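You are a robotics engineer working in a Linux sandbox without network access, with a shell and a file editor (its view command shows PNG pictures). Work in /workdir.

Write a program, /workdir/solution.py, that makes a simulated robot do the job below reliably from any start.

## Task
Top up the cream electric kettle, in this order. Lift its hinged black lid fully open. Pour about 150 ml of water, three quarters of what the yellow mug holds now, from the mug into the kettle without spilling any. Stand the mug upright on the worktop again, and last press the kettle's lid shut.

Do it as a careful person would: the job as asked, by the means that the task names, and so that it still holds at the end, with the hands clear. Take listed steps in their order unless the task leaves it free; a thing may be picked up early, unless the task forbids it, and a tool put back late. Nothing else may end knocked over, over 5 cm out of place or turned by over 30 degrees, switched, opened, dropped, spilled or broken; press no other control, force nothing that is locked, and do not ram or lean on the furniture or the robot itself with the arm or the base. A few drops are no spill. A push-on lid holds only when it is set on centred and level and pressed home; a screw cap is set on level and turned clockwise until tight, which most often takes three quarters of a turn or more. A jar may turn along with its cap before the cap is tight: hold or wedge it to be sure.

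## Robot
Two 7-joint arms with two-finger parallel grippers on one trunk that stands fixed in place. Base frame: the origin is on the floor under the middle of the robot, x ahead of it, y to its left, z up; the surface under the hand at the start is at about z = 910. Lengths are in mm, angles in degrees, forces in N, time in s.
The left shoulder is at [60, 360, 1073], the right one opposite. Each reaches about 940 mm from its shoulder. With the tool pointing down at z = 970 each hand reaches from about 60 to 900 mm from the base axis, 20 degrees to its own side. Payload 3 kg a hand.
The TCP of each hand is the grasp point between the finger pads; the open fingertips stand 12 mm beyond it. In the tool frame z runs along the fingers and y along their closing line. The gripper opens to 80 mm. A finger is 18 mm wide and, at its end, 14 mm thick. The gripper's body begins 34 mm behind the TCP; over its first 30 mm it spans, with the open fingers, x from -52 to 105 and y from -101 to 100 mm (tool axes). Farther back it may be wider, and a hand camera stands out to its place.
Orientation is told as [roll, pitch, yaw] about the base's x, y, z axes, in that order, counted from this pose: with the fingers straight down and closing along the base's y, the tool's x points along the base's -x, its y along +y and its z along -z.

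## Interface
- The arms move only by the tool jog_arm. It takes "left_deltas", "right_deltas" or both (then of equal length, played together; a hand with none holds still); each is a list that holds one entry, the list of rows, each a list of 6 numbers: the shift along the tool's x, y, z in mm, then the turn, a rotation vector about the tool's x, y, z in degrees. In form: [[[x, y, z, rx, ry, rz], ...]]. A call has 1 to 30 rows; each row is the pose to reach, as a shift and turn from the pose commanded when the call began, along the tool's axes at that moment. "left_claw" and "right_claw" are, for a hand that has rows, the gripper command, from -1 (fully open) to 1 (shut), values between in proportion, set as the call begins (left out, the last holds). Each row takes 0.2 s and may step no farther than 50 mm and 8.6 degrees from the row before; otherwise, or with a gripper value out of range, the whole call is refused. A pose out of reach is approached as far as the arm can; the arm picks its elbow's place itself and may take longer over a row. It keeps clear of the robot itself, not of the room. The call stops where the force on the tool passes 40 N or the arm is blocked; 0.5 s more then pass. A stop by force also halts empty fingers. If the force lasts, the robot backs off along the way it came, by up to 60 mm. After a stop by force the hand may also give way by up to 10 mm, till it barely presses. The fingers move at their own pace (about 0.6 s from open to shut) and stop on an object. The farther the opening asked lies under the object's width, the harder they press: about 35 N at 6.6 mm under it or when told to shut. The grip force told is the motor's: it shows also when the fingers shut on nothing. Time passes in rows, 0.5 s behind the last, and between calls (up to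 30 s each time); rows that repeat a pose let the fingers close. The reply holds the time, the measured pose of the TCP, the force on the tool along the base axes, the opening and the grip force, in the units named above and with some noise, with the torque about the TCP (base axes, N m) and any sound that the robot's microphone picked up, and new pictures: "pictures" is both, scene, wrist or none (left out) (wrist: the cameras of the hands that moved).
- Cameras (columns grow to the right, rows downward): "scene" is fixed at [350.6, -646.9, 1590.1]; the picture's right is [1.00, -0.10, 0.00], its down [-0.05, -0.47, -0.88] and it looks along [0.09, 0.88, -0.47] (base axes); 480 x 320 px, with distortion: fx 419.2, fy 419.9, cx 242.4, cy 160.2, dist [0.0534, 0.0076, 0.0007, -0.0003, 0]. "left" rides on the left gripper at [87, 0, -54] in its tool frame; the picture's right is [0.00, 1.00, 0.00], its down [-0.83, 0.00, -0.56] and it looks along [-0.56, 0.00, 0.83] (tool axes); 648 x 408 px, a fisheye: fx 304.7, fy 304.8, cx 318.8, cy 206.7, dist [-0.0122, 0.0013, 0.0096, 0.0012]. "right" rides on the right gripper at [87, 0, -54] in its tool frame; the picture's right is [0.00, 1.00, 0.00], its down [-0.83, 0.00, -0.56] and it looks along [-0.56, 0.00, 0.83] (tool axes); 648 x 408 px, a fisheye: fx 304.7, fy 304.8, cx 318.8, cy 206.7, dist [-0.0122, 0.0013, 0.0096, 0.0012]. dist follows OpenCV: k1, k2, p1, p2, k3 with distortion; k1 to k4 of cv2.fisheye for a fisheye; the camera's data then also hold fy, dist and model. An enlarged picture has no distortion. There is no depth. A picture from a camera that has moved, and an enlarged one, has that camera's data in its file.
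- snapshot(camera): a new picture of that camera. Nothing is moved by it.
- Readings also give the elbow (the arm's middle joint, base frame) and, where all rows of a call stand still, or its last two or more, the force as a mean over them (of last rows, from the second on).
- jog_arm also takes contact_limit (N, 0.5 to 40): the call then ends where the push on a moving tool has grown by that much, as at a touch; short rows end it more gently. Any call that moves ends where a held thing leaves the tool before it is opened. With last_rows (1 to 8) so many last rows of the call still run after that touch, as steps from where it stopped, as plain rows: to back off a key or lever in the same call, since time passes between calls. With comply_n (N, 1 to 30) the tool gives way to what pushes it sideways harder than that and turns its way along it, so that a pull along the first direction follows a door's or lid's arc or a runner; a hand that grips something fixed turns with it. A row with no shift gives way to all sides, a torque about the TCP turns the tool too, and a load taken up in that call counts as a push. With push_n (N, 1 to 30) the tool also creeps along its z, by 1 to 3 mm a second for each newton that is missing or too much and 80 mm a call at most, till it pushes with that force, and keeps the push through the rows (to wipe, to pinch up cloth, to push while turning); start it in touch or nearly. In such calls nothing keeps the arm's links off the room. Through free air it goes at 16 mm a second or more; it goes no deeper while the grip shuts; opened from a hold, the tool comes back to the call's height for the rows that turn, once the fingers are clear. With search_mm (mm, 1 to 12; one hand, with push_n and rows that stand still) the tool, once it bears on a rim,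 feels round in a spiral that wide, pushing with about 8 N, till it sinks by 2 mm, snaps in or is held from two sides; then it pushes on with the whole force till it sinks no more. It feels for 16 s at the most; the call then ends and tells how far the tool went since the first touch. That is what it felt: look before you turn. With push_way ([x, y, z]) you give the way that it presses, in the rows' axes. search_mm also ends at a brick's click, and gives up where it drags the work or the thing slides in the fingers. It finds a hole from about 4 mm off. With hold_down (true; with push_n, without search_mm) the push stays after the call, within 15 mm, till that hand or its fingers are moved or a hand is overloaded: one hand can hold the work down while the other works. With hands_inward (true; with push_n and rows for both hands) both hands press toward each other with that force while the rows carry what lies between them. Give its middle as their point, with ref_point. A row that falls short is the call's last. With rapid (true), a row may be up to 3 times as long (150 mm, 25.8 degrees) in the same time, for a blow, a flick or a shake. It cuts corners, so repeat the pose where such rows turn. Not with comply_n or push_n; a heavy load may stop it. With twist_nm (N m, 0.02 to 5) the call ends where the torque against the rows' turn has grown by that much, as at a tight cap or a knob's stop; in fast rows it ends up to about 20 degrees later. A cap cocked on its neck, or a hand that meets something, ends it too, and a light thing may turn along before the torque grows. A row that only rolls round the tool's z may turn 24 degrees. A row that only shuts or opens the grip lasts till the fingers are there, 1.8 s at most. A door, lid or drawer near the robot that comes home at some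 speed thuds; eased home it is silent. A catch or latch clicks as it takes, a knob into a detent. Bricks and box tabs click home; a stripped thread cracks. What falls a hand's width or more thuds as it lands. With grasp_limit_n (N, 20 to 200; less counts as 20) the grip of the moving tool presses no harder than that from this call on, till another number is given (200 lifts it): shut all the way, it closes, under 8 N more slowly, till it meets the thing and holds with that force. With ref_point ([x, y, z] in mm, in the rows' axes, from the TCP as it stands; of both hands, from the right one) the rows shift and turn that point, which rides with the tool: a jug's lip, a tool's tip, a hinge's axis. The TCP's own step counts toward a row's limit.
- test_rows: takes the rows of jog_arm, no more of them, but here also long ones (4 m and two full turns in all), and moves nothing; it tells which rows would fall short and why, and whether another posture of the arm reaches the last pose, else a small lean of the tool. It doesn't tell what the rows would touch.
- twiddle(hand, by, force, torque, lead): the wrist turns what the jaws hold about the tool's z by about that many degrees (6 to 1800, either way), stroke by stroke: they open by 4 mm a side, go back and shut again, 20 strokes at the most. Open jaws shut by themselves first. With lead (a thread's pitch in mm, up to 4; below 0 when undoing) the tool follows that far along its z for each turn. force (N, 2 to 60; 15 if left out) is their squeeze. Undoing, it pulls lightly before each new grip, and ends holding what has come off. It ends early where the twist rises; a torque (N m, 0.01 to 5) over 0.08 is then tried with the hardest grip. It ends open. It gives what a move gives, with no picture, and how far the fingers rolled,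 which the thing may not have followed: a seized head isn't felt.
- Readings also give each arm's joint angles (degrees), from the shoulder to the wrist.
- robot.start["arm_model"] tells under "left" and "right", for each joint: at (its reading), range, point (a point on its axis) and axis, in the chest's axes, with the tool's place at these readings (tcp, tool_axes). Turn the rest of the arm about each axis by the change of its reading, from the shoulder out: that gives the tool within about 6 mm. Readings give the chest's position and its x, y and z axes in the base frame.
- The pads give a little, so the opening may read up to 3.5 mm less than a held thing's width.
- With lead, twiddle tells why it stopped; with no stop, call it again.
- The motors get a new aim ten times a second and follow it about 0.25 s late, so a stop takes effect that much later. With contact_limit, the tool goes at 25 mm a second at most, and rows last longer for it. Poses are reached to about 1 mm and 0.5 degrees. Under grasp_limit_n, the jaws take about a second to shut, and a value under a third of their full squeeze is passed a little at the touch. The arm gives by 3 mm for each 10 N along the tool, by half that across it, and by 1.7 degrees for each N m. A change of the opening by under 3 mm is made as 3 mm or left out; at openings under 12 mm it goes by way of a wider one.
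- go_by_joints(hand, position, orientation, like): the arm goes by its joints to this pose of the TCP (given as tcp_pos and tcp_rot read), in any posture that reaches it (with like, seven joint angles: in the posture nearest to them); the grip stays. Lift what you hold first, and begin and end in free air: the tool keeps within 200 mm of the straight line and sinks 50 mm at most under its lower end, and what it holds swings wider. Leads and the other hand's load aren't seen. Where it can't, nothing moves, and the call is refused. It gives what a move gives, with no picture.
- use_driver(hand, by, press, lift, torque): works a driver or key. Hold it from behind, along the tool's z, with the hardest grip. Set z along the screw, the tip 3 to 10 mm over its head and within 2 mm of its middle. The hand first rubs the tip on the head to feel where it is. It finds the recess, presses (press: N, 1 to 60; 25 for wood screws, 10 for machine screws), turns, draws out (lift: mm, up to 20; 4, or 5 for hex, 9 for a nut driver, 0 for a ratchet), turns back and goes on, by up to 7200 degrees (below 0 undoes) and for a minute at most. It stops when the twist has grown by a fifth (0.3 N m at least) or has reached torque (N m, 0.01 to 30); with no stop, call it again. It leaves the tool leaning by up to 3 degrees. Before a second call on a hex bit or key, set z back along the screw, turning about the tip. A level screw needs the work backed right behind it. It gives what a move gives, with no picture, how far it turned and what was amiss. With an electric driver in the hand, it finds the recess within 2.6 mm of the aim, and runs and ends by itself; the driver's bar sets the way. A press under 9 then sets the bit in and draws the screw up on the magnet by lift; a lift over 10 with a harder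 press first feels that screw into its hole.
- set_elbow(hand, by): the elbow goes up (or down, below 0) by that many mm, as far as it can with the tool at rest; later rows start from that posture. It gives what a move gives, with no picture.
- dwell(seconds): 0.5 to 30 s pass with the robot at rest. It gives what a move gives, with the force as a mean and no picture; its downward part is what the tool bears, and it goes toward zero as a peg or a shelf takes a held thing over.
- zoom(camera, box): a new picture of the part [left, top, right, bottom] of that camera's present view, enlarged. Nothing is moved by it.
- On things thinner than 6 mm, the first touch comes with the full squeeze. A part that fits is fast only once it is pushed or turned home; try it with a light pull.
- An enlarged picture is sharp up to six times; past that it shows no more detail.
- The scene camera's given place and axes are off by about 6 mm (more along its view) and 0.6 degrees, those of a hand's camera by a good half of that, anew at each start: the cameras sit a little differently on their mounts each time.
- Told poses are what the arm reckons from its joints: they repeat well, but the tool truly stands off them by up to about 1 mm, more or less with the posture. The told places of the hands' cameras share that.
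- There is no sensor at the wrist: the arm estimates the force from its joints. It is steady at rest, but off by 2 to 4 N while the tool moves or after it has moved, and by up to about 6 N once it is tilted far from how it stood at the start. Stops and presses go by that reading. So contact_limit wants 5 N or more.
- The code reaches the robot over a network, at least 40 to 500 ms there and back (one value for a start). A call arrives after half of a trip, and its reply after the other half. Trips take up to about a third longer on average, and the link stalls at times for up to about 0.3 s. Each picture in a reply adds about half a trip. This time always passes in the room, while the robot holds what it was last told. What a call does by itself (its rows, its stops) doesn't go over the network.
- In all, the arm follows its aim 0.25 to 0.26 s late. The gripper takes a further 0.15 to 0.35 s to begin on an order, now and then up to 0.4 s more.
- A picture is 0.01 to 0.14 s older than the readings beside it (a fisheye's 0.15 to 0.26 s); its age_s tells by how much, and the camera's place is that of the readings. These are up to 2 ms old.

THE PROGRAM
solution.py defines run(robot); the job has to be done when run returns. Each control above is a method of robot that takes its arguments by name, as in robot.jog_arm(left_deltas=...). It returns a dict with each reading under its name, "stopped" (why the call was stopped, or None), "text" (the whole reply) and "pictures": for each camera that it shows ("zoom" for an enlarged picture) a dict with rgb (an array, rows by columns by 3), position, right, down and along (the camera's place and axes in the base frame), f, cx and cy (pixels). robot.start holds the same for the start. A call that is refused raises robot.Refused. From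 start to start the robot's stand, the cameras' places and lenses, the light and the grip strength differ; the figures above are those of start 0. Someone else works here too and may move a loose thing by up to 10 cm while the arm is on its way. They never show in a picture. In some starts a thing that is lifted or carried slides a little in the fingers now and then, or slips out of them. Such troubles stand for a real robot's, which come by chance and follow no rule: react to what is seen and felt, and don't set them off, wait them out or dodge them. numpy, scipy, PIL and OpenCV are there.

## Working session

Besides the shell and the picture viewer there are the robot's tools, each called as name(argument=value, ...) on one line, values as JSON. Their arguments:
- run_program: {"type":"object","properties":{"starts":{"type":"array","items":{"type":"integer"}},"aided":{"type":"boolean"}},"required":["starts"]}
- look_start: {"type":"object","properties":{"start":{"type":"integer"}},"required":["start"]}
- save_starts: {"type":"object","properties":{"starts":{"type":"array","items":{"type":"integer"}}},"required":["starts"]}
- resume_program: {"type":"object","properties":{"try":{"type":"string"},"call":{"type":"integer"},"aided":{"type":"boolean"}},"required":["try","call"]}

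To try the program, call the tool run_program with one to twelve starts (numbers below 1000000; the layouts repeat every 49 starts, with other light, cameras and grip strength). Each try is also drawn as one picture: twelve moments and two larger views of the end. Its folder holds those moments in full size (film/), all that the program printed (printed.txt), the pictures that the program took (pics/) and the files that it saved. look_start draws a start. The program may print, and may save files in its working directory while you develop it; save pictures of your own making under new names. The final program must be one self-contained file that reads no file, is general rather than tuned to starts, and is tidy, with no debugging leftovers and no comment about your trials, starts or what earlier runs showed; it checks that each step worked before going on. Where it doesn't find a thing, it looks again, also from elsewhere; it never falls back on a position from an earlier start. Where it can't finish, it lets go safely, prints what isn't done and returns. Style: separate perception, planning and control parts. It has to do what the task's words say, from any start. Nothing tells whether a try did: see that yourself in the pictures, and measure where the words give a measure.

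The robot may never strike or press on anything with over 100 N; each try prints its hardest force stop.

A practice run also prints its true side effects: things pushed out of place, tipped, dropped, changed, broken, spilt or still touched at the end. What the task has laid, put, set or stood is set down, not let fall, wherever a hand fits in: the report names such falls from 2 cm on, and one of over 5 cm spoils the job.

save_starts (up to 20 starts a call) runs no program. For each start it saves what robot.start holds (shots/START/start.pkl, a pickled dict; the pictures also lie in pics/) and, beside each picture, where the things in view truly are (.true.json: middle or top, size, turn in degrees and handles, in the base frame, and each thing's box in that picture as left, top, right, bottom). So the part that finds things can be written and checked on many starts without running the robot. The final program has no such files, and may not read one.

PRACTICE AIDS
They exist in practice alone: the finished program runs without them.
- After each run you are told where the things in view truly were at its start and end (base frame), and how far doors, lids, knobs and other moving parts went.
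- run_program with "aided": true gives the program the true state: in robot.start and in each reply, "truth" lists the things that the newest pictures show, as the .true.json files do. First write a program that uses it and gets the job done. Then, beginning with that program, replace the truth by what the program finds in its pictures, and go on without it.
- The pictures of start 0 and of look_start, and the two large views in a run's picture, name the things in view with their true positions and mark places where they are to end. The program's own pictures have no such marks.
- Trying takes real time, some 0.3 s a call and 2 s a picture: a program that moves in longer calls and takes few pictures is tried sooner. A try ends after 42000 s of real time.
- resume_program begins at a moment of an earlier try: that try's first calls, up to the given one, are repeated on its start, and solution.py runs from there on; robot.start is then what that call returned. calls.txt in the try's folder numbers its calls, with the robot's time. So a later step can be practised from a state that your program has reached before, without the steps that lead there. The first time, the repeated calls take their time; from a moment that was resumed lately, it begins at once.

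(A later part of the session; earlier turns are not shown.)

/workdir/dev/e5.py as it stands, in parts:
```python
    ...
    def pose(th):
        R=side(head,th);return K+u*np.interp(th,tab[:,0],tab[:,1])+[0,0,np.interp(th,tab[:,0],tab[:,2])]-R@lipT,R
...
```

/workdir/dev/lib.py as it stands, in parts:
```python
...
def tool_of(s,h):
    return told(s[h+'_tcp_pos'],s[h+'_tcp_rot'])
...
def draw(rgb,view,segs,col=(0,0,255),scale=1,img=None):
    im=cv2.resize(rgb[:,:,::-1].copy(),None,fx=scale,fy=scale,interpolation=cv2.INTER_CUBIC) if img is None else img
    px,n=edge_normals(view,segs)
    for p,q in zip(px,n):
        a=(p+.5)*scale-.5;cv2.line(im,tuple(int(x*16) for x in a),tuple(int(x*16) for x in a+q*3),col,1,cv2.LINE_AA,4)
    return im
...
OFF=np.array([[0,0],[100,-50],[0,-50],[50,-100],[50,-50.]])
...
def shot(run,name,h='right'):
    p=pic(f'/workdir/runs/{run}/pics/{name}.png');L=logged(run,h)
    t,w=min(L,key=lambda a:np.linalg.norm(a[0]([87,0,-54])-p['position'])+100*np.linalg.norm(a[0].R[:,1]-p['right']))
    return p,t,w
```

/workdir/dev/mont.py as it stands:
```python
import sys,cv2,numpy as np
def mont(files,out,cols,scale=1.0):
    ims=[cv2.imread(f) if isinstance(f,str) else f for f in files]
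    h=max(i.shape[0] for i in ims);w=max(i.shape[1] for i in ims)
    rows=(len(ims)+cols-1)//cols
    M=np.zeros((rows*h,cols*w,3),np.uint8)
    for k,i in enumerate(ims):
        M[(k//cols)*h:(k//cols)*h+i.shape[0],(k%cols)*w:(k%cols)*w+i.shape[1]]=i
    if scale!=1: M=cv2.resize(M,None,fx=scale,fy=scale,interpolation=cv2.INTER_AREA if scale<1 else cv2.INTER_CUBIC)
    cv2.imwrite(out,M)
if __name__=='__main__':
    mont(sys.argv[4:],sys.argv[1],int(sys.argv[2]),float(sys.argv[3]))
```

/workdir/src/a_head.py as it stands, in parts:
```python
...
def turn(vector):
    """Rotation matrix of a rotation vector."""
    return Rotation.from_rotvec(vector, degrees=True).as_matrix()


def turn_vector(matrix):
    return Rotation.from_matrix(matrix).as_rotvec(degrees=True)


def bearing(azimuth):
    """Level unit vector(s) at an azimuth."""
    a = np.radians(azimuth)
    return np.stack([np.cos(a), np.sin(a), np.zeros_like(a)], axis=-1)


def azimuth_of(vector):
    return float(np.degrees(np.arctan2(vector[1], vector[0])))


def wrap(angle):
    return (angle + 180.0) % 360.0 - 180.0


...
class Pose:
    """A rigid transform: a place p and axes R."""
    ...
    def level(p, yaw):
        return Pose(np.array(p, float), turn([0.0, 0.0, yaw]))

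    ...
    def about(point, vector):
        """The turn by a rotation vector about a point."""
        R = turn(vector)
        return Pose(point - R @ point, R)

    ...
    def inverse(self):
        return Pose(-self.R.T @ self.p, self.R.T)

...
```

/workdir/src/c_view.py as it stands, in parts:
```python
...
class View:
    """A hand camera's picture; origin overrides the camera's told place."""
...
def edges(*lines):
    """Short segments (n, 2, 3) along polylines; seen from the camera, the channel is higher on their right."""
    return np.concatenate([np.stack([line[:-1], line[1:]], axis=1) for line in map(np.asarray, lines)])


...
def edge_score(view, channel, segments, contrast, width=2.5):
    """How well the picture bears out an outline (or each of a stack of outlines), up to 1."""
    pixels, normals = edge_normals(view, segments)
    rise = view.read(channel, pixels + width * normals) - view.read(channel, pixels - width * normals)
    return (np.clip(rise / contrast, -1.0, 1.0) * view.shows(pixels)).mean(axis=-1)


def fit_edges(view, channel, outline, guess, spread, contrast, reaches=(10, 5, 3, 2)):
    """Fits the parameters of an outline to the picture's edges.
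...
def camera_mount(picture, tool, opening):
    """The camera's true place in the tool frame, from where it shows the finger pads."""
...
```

```bash
cd /workdir/src && cat > b_model.py <<'EOF'
# ======================================================================================
# Shapes of the two things
# ======================================================================================

WORKTOP = 910.0


class Kettle:
    """The kettle about the middle of its rim; the spout points along -y and the handle along +y."""
    HEIGHT = 212.0
    HINGE = np.array([0.0, 62.0, 3.0])
    KNOB = np.array([0.0, -13.0, 26.0])
    KNOB_WIDTH = 23.0
    HANDLE_TOP = np.array([0.0, 86.0, -10.0])
    HANDLE = np.array([[0, 85, -20], [0, 105, -24], [0, 120, -50], [0, 120, -85], [0, 120, -120]], float)
    OPEN = 82.0

    @staticmethod
    def swing(angle):
        """The lid's movement from shut to an angle."""
        return Pose.about(Kettle.HINGE, [-angle, 0.0, 0.0])

    @staticmethod
    def lid_edge():
        return [arc(60.0, 5.0, -40.0, 68.0), arc(60.0, 5.0, 112.0, 220.0)]

    @staticmethod
    def mouth(start, end, step=4.0):
        """The rim's inner edge between two angles from the spout."""
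        off = np.linspace(start, end, int((end - start) / step) + 1)
        radius = np.interp(np.abs(wrap(off)), [0, 5, 10, 15, 20, 25, 30, 35], [76.8, 75, 71, 66, 61.3, 58.5, 57.3, 56.5])
        return radius[:, None] * bearing(off - 90.0)

    @staticmethod
    def outline(shut):
        """Edges seen from above, dark on the inside."""
        flanks = [Kettle.mouth(-31.0, -7.0, 1.5), Kettle.mouth(7.0, 31.0, 1.5)]
        rest = Kettle.lid_edge() if shut else [Kettle.mouth(31.0, 150.0), Kettle.mouth(210.0, 329.0)]
        return edges(*flanks, *rest)

    @staticmethod
    def radius(depth):
        return 59.0 + 0.113 * depth


class Mug:
    """The mug about the middle of its rim, z along its axis."""
    HEIGHT = 92.5
    DEPTH = 86.5
    WIDTH = 78.3
    LIP = 39.0

    @staticmethod
    def bore(depth):
        """Inner radius at a depth under the rim."""
        return 36.4 - 2.7 * depth / Mug.DEPTH

    @staticmethod
    def outline(step=5.0):
        """The yellow rim's inner edge."""
        return edges(arc(Mug.bore(0.0), 0.0, step=step))

    @staticmethod
    def volume(depth):
        """What the mug holds with the water line at a depth under the rim."""
        a, b = Mug.bore(depth), Mug.bore(Mug.DEPTH)
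        return np.pi * (Mug.DEPTH - depth) * (a * a + a * b + b * b) / 3000.0


EOF
cat > d_find.py <<'EOF'
def level_grid(height, xs, ys):
    x, y = np.meshgrid(xs, ys)
    return np.column_stack([x.ravel(), y.ravel(), np.full(x.size, height)])


def worktop_grid(height, step):
    return level_grid(WORKTOP + height, np.arange(280.0, 880.0, step), np.arange(-520.0, 520.0, step))


def grid_round(point, reach, step):
    steps = np.arange(-reach, reach + 0.1, step)
    return level_grid(point[2], point[0] + steps, point[1] + steps)


def darkness(view, points):
    return np.clip((0.42 - view.at(view.light, points, unseen=1.0)) / 0.2, 0.0, 1.0).mean(axis=-1)


def yellowness(view, points):
    return np.clip((view.at(view.yellow, points) - 0.2) / 0.2, 0.0, 1.0).mean(axis=-1)


def kettle_likeness(view, places):
    """How much each place looks like a dark round top on a light body that stands on a dark base."""
    top = np.concatenate([arc(18.0, 5.0, 0.0, 240.0, 120.0), arc(48.0, 5.0, 0.0, 320.0, 40.0)])
    facing = np.degrees(np.arctan2(view.origin[1] - places[:, 1], view.origin[0] - places[:, 0]))
    front = bearing(facing[:, None] + [-35.0, 0.0, 35.0])
    body = np.concatenate([Kettle.radius(depth) * front - depth * UP for depth in (60.0, 110.0, 160.0)], axis=1)
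    light = np.clip((view.at(view.light, places[:, None] + body) - 0.45) / 0.25, 0.0, 1.0).mean(axis=-1)
    base = darkness(view, places[:, None] + 80.0 * front - 200.0 * UP)
    return (darkness(view, places[:, None] + top) * light) ** 2 * (1.0 + base) / 2.0


def find_kettle(views):
    """The kettle's rough pose from wide views, or None."""
    places = worktop_grid(Kettle.HEIGHT, 8.0)
    scores = np.mean([kettle_likeness(view, places) for view in views], axis=0)
    if scores.max() < 0.42:
        return None
    poses = [Pose.level(places[np.argmax(scores)], yaw) for yaw in np.arange(-180.0, 180.0, 5.0)]
    handles = np.array([pose(Kettle.HANDLE) for pose in poses])
    scores = gaussian_filter1d(np.mean([darkness(view, handles) for view in views], axis=0), 1.0, mode="wrap")
    return poses[np.argmax(scores)]


def measure_kettle(view, guess, shut):
    """The kettle's pose from a close view from above, or None."""
    outline = Kettle.outline(shut)
    place, yaw = guess.p, guess.yaw
    for reach, step, width in ((32.0, 4.0, 6.0), (4.0, 1.0, 2.5)):
        places = grid_round(place, reach, step)
        placed = places[:, None, None] + Pose.level(np.zeros(3), yaw)(outline[::2])
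        place = places[np.argmax(edge_score(view, view.log_light, placed, 0.6, width))]
    yaws = yaw + np.arange(-40.0, 40.1, 1.0)
    turned = np.array([Pose.level(place, a)(outline) for a in yaws])
    yaw = yaws[np.argmax(edge_score(view, view.log_light, turned, 0.8))]

    def pose_of(params):
        return Pose.level([params[0], params[1], place[2]], params[2])

    found, share = fit_edges(view, view.log_light, lambda params: pose_of(params)(outline * params[3]),
                             [place[0], place[1], yaw, 1.0], (4.0, 4.0, 4.0, 0.02), 0.5, reaches=(4, 3, 2))
    return pose_of(found) if share > 0.6 and abs(found[3] - 1.0) < 0.04 else None


def lid_angle(view, kettle):
    """How far the lid stands open."""
    angles = np.arange(0.0, 91.0)
    rim, face = edges(*Kettle.lid_edge()), np.concatenate([arc(r, 5.0, -40.0, 220.0, 20.0) for r in (25.0, 52.0)])
    scores = []
    for angle in angles:
        lid = kettle @ Kettle.swing(angle)
        side = np.sign(lid.inverse()(view.origin)[2] - 5.0)
        scores.append(side * edge_score(view, view.log_light, lid(rim), 0.8, 4.0) + darkness(view, lid(face)))
    return angles[np.argmax(scores)]


def mug_likeness(view, places):
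    """How much each place looks like a yellow rim round an inside that is not yellow."""
    rim, inside = arc(38.5, 0.0, 0.0, 342.0, 18.0), arc(28.0, 0.0, 0.0, 300.0, 60.0)
    return yellowness(view, places[:, None] + rim) - yellowness(view, places[:, None] + inside)


def find_mug(views):
    """The rough middle of the standing mug's rim, or None."""
    places = worktop_grid(Mug.HEIGHT, 4.0)
    scores = np.max([mug_likeness(view, places) for view in views], axis=0)
    return places[np.argmax(scores)] if scores.max() > 0.45 else None


def measure_mug(view, guess):
    """The middle of the standing mug's rim from a close view, or None."""
    outline = Mug.outline()
    places = grid_round(guess, 24.0, 1.5)
    place = places[np.argmax(mug_likeness(view, places))]
    found, share = fit_edges(view, view.yellow, lambda params: [params[0], params[1], place[2]] + outline * params[2],
                             [place[0], place[1], 1.0], (4.0, 4.0, 0.02), 0.3, reaches=(8, 4, 2, 2))
    return np.array([found[0], found[1], place[2]]) if share > 0.6 and abs(found[2] - 1.0) < 0.05 else None


def handle_azimuth(view, rim):
    """Where the mug's handle points, from a view from above; None if none is seen."""
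    azimuths = np.arange(-180.0, 180.0, 1.0)
    points = rim - 12.0 * UP + bearing(azimuths)[:, None] * np.arange(54.0, 69.0, 2.0)[:, None]
    scores = gaussian_filter1d(yellowness(view, points), 4.0, mode="wrap")
    return azimuths[np.argmax(scores)] if scores.max() > 0.4 else None


def measure_held_mug(view, guess):
    """The pose of the mug between the fingers, or None; the fingers close along the guess's y."""
    outline = Mug.outline()

    def pose_of(params):
        return guess @ Pose(np.array(params[:3]), turn([params[3], params[4], 0.0]))

    best, start = -1.0, None
    shifts = np.mgrid[-18:18.1:1.5, 0:1, -24:9.1:1.5].reshape(3, -1).T
    for tilt in np.arange(-20.0, 20.1, 5.0):
        placed = guess(shifts[:, None, None] + outline[::4] @ turn([0.0, tilt, 0.0]).T)
        scores = edge_score(view, view.yellow, placed, 0.3, 5.0)
        if scores.max() > best:
            best, start = scores.max(), [*shifts[np.argmax(scores)], 0.0, tilt]
    found, share = fit_edges(view, view.yellow, lambda params: pose_of(params)(outline), start,
                             (4.0, 2.0, 4.0, 2.0, 5.0), 0.3, reaches=(10, 5, 3, 2))
    return pose_of(found) if share > 0.55 else None


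def water_volume(view, mug):
    """What the upright mug holds, from the line on its far wall under which it looks bluish; None if there is none."""
    away = azimuth_of(mug.inverse().R @ (mug.p - view.origin))
    depths = np.arange(8.0, Mug.DEPTH - 2.0, 0.25)
    lines = np.array([mug(edges(arc(Mug.bore(d), -d, away - 60.0, away + 60.0, 2.0))) for d in depths])
    scores = edge_score(view, view.yellow, lines, 0.12, 2.0)
    return Mug.volume(depths[np.argmax(scores)]) if scores.max() > 0.2 else None


EOF
cd ../dev && cat > t_find.py <<'EOF'
from lib import *
import time
np.set_printoptions(suppress=True,linewidth=200,precision=2)
for n in range(20):
    s=start(n);V=[]
    for h in('left','right'):
        t=tool_of(s,h);p=s['pictures'][h];V.append(View(p))
    K=np.r_[np.array([620,-38.])+OFF[n%5],1122];M=np.r_[np.array([390,130.])+OFF[n%5],1002.5]
    t0=time.time();k=find_kettle(V);m=find_mug(V);t1=time.time()-t0
    P=worktop_grid(Kettle.HEIGHT,8.);S=[kettle_likeness(v,P) for v in V];far=np.linalg.norm(P-K,axis=1)>50;Sm=np.mean(S,0)
    Q=worktop_grid(Mug.HEIGHT,4.);T=[mug_likeness(v,Q) for v in V];fm=np.linalg.norm(Q-M,axis=1)>20
    print(n,None if k is None else (k.p-K)[:2],None if k is None else round(k.yaw),np.array([Sm[~far].max(),Sm[far].max()]),np.array([[x[~far].max(),x[far].max()] for x in S]).ravel(),'| mug',None if m is None else (m-M)[:2],np.array([[x[~fm].max(),x[fm].max()] for x in T]).ravel(),round(t1,1))
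EOF
python3 t_find.py
```

```text
0 [-4.  6.] 0 [0.93 0.34] [0.87 0.67 1.   0.37] | mug [-2.  2.] [0.64 0.19 0.71 0.31] 0.5
1 [-8.  0.] 0 [1.   0.23] [1.   0.35 1.   0.44] | mug [-6. -4.] [0.55 0.22 0.58 0.29] 0.4
2 [4. 0.] 0 [1.   0.46] [1.   0.92 1.   0.3 ] | mug [2. 0.] [0.79 0.22 0.61 0.27] 0.4
3 [2. 2.] 5 [0.91 0.22] [0.83 0.37 1.   0.32] | mug [0. 2.] [0.59 0.2  0.71 0.32] 0.4
4 [ 2. -8.] -5 [0.91 0.32] [1.   0.65 1.   0.23] | mug [4. 0.] [0.67 0.2  0.42 0.25] 0.4
5 [-4. -2.] 0 [1.   0.36] [1.   0.65 1.   0.37] | mug [-2. -2.] [0.79 0.22 0.64 0.33] 0.5
6 [0. 0.] 0 [1.   0.26] [1.   0.4  1.   0.49] | mug [-2.  0.] [0.71 0.26 0.74 0.3 ] 0.4
7 [-4. -8.] 0 [1.   0.38] [1.   0.77 1.   0.39] | mug [-6. -4.] [0.63 0.22 0.67 0.32] 0.4
8 [-6. -6.] 0 [1.   0.22] [1.   0.38 1.   0.37] | mug [ -4. -10.] [0.59 0.24 0.63 0.29] 0.4
9 [ 2. -8.] 0 [1.   0.23] [1.   0.47 1.   0.38] | mug [ 0. -4.] [0.72 0.2  0.51 0.31] 0.4
10 [-4.  6.] 0 [1.   0.36] [1.   0.72 1.   0.36] | mug [-2.  2.] [0.9  0.22 0.62 0.31] 0.4
11 [0. 0.] 0 [0.99 0.22] [0.98 0.44 1.   0.33] | mug [ 2. -4.] [0.78 0.2  0.57 0.28] 0.4
12 [-4.  8.] -5 [1.   0.45] [1.   0.9  1.   0.36] | mug [-2.  4.] [0.7  0.22 0.66 0.3 ] 0.4
13 [ 2. -6.] 0 [1.   0.33] [1.   0.66 1.   0.42] | mug [0. 6.] [0.54 0.25 0.64 0.28] 0.4
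14 [2. 0.] 5 [1.   0.23] [1.   0.47 1.   0.28] | mug [ 0. -4.] [0.89 0.22 0.61 0.26] 0.4
15 [-4.  6.] -5 [0.86 0.25] [1.   0.49 1.   0.44] | mug [-2.  2.] [0.63 0.23 0.62 0.3 ] 0.4
16 [-8.  0.] 0 [1.   0.25] [1.   0.38 1.   0.37] | mug [-6. -4.] [0.68 0.26 0.67 0.29] 0.3
17 [-4.  0.] 0 [0.92 0.21] [0.89 0.43 1.   0.34] | mug [2. 4.] [0.66 0.22 0.62 0.28] 0.3
18 [-6. 10.] 0 [0.96 0.3 ] [0.93 0.61 1.   0.26] | mug [-4.  2.] [0.69 0.2  0.69 0.3 ] 0.4
19 [2. 0.] 5 [1.   0.23] [1.   0.4  1.   0.42] | mug [ 0. -4.] [0.86 0.21 0.72 0.27] 0.4
```

```bash
cd /workdir/dev && sed -i 's/if scores.max() < 0.42:/if scores.max() < 0.65:/; s/scores.max() > 0.45 else None/scores.max() > 0.42 else None/' ../src/d_find.py && cat > t_close.py <<'EOF'
from lib import *
import time
np.set_printoptions(suppress=True,linewidth=200,precision=1)
g=np.random.default_rng(0)
def mount(n):
    s=start(n);return camera_mount(s['pictures']['right'],tool_of(s,'right'),80)
for n in (1,3,5):
    run=f'008_start{n}';m=mount(n);K=np.r_[np.array([620,-38.])+OFF[n%5],1122];M=np.r_[np.array([390,130.])+OFF[n%5],1002.5]
    def V(f):
        p,t,w=shot(run,f);return View(p,t(m))
    for f,shut in (('008_right',1),('010_zoom',1),('011_right',1),('027_right',0),('065_right',1)):
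        try: v=V(f)
        except FileNotFoundError: continue
        t0=time.time();k=measure_kettle(v,Pose.level(K+[*g.uniform(-15,15,2),0],g.uniform(-15,15)),shut)
        c=find_kettle([v])
        print(n,f,None if k is None else ((k.p-K)[:2],round(k.yaw,1)),'lid',lid_angle(v,Pose.level(K,0)),'coarse',None if c is None else ((c.p-K)[:2],round(c.yaw)),round(time.time()-t0,2))
    for f in ('018_right','019_right','020_right','021_right','024_right'):
        try: print('   lid',f,lid_angle(V(f),Pose.level(K,0)))
        except FileNotFoundError: pass
    for f in ('029_right','031_zoom','033_right','034_zoom'):
        v=V(f);t0=time.time();c=measure_mug(v,M+[*g.uniform(-15,15,2),0]);c2=find_mug([v])
        print(n,f,None if c is None else (c-M)[:2],'handle',handle_azimuth(v,M),'water',water_volume(v,Pose.level(M if c is None else c,0)),'coarse',None if c2 is None else (c2-M)[:2],round(time.time()-t0,2))
m=mount(0)
for run,fs in (('005_start0',['049_right','051_right','052_right','053_right','054_right','057_right']),('007_start0',['065_right','070_right','074_right','075_right','080_right'])):
    for f in fs:
        p,t,w=shot(run,f);v=View(p,t(m));t0=time.time()
        nom=Pose(np.array([35.5,0,4.]),np.array([[0,0,1.],[0,-1,0],[1,0,0]]))
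        mug=measure_held_mug(v,t@nom)
        if mug is None: print(f,None);continue
        rel=t.inverse()@mug
        print(f,rel.p,turn_vector(nom.R.T@rel.R),'water',water_volume(v,mug),round(time.time()-t0,2))
EOF
python3 t_close.py
```

```text
1 008_right (array([5.7, 1.9]), 0.4) lid 7.0 coarse None 0.1
1 010_zoom (array([ 1. , -0.7]), 0.8) lid 1.0 coarse None 0.08
1 011_right (array([ 1.5, -0.3]), 0.7) lid 0.0 coarse None 0.09
1 027_right (array([ 1.2, -3.4]), 2.8) lid 76.0 coarse None 0.1
   lid 018_right 0.0
   lid 019_right 1.0
   lid 021_right 6.0
   lid 024_right 78.0
1 029_right [-1.  0.] handle -63.0 water 199.51400435369357 coarse [-2.  0.] 0.25
1 031_zoom [-0.8 -0.3] handle -63.0 water 201.47912212977434 coarse [-2.  0.] 0.18
1 033_right [2.  0.6] handle 176.0 water None coarse [2. 0.] 0.24
1 034_zoom [ 0.4 -0.3] handle 171.0 water 199.51400435369357 coarse [2. 0.] 0.17
3 008_right (array([4.1, 1.7]), 1.0) lid 5.0 coarse None 0.09
3 010_zoom (array([0.5, 0.7]), 1.3) lid 0.0 coarse None 0.08
3 011_right (array([2. , 0.7]), 0.9) lid 3.0 coarse None 0.09
3 027_right (array([0.6, 0.3]), 1.2) lid 79.0 coarse None 0.09
3 065_right (array([-0.7,  1. ]), 1.1) lid 0.0 coarse None 0.09
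   lid 018_right 0.0
   lid 019_right 0.0
   lid 020_right 3.0
   lid 021_right 0.0
   lid 024_right 77.0
3 029_right [0.4 1.1] handle -61.0 water 204.43005139564767 coarse [0. 2.] 0.24
3 031_zoom [0.3 0.5] handle -61.0 water 201.47912212977434 coarse [0. 2.] 0.17
3 033_right [1.8 2. ] handle 172.0 water 201.47912212977434 coarse [0. 2.] 0.2
3 034_zoom [1.6 0.9] handle 170.0 water 199.51400435369357 coarse [0. 2.] 0.15
5 008_right (array([ 1.4, -0.7]), 0.9) lid 0.0 coarse None 0.09
5 010_zoom (array([ 1. , -0.3]), 1.0) lid 0.0 coarse None 0.08
5 011_right (array([ 1., -0.]), 0.5) lid 0.0 coarse None 0.09
5 027_right (array([0.2, 1.7]), 0.3) lid 80.0 coarse None 0.09
   lid 018_right 1.0
   lid 020_right 3.0
   lid 021_right 83.0
   lid 024_right 77.0
5 029_right [ 0.6 -0. ] handle -62.0 water 201.47912212977434 coarse [ 2. -2.] 0.2
5 031_zoom [ 0.6 -0.1] handle -62.0 water 198.5320956990468 coarse [ 2. -2.] 0.16
5 033_right [ 1.7 -0. ] handle 177.0 water None coarse [ 2. -2.] 0.23
5 034_zoom [ 2.2 -0.2] handle 172.0 water 198.5320956990468 coarse [ 2. -2.] 0.16
049_right [38.8  0.9  7.2] [-0.1  0.1 -0. ] water 200.49634646538527 0.09
051_right [38.4  0.8  3.6] [-0.2  0.3  0. ] water 200.49634646538527 0.09
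052_right [38.6  0.4  3.8] [-0.2  0.3  0. ] water 200.49634646538527 0.09
053_right [38.6  0.3  3.9] [-0.1  0.3  0. ] water 201.47912212977434 0.09
054_right [38.7  0.4  3.8] [-0.   0.3  0. ] water 200.49634646538527 0.09
057_right [38.7  0.4  3.9] [-0.1  0.3  0. ] water 200.49634646538527 0.09
065_right [38.4  0.3  3.9] [-0.4  0.3 -0. ] water 291.7163422301942 0.08
070_right [38.3  0.4  3.7] [ 0.5  0.5 -0. ] water None 0.09
074_right [38.3  0.4  3.8] [0.5 0.7 0. ] water None 0.09
075_right [38.6  0.3  3.7] [-0.2  0.4  0. ] water 83.82171491691282 0.09
080_right [38.5  0.3  3.7] [-0.3  0.5  0. ] water 83.82171491691282 0.09
```

```bash
cd /workdir/dev && cat > t_w.py <<'EOF'
from lib import *
from scipy.signal import find_peaks
np.set_printoptions(suppress=True,linewidth=200,precision=2)
s=start(0);m=camera_mount(s['pictures']['right'],tool_of(s,'right'),80)
ims=[]
for run,f in (('005_start0','054_right'),('007_start0','080_right')):
    p,t,w=shot(run,f);v=View(p,t(m));nom=Pose(np.array([35.5,0,4.]),np.array([[0,0,1.],[0,-1,0],[1,0,0]]));mug=measure_held_mug(v,t@nom)
    depths=np.arange(8,86,.25);lines=np.array([mug(edges(arc(Mug.bore(d),-d,-60,60,2.))) for d in depths])
    for ch,c in ((v.yellow,.12),(v.log_light,.3)):
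        S=edge_score(v,ch,lines,c,2.);k=find_peaks(S,height=.1)[0];print(f,[(depths[i],round(Mug.volume(depths[i])),round(float(S[i]),2)) for i in k])
    rgb=(255*(p['rgb']/255.)**.6).astype(np.uint8);im=cv2.resize(rgb[:,:,::-1],None,fx=3,fy=3,interpolation=cv2.INTER_CUBIC)
    for vol in (25,50,75,100,200):
        d=depths[np.argmin(abs(Mug.volume(depths)-vol))];draw(rgb,v,mug(edges(arc(Mug.bore(d),-d,-90,90,12.))),scale=3,img=im)
    ims.append(im[450:,450:1550])
mont(ims,'m1.png',2,.8)
EOF
python3 t_w.py
```

```text
054_right [(np.float64(33.0), 200, 0.99)]
054_right [(np.float64(33.0), 200, 0.93), (np.float64(49.25), 138, 0.39), (np.float64(55.25), 115, 0.21), (np.float64(64.75), 79, 0.23), (np.float64(68.5), 65, 0.32)]
080_right [(np.float64(64.25), 81, 1.0)]
080_right [(np.float64(25.25), 231, 0.13), (np.float64(32.0), 204, 0.46), (np.float64(36.5), 187, 0.32), (np.float64(41.5), 167, 0.32), (np.float64(55.25), 115, 0.14), (np.float64(58.0), 104, 0.13), (np.float64(74.75), 42, 0.17), (np.float64(78.5), 29, 0.35)]
```

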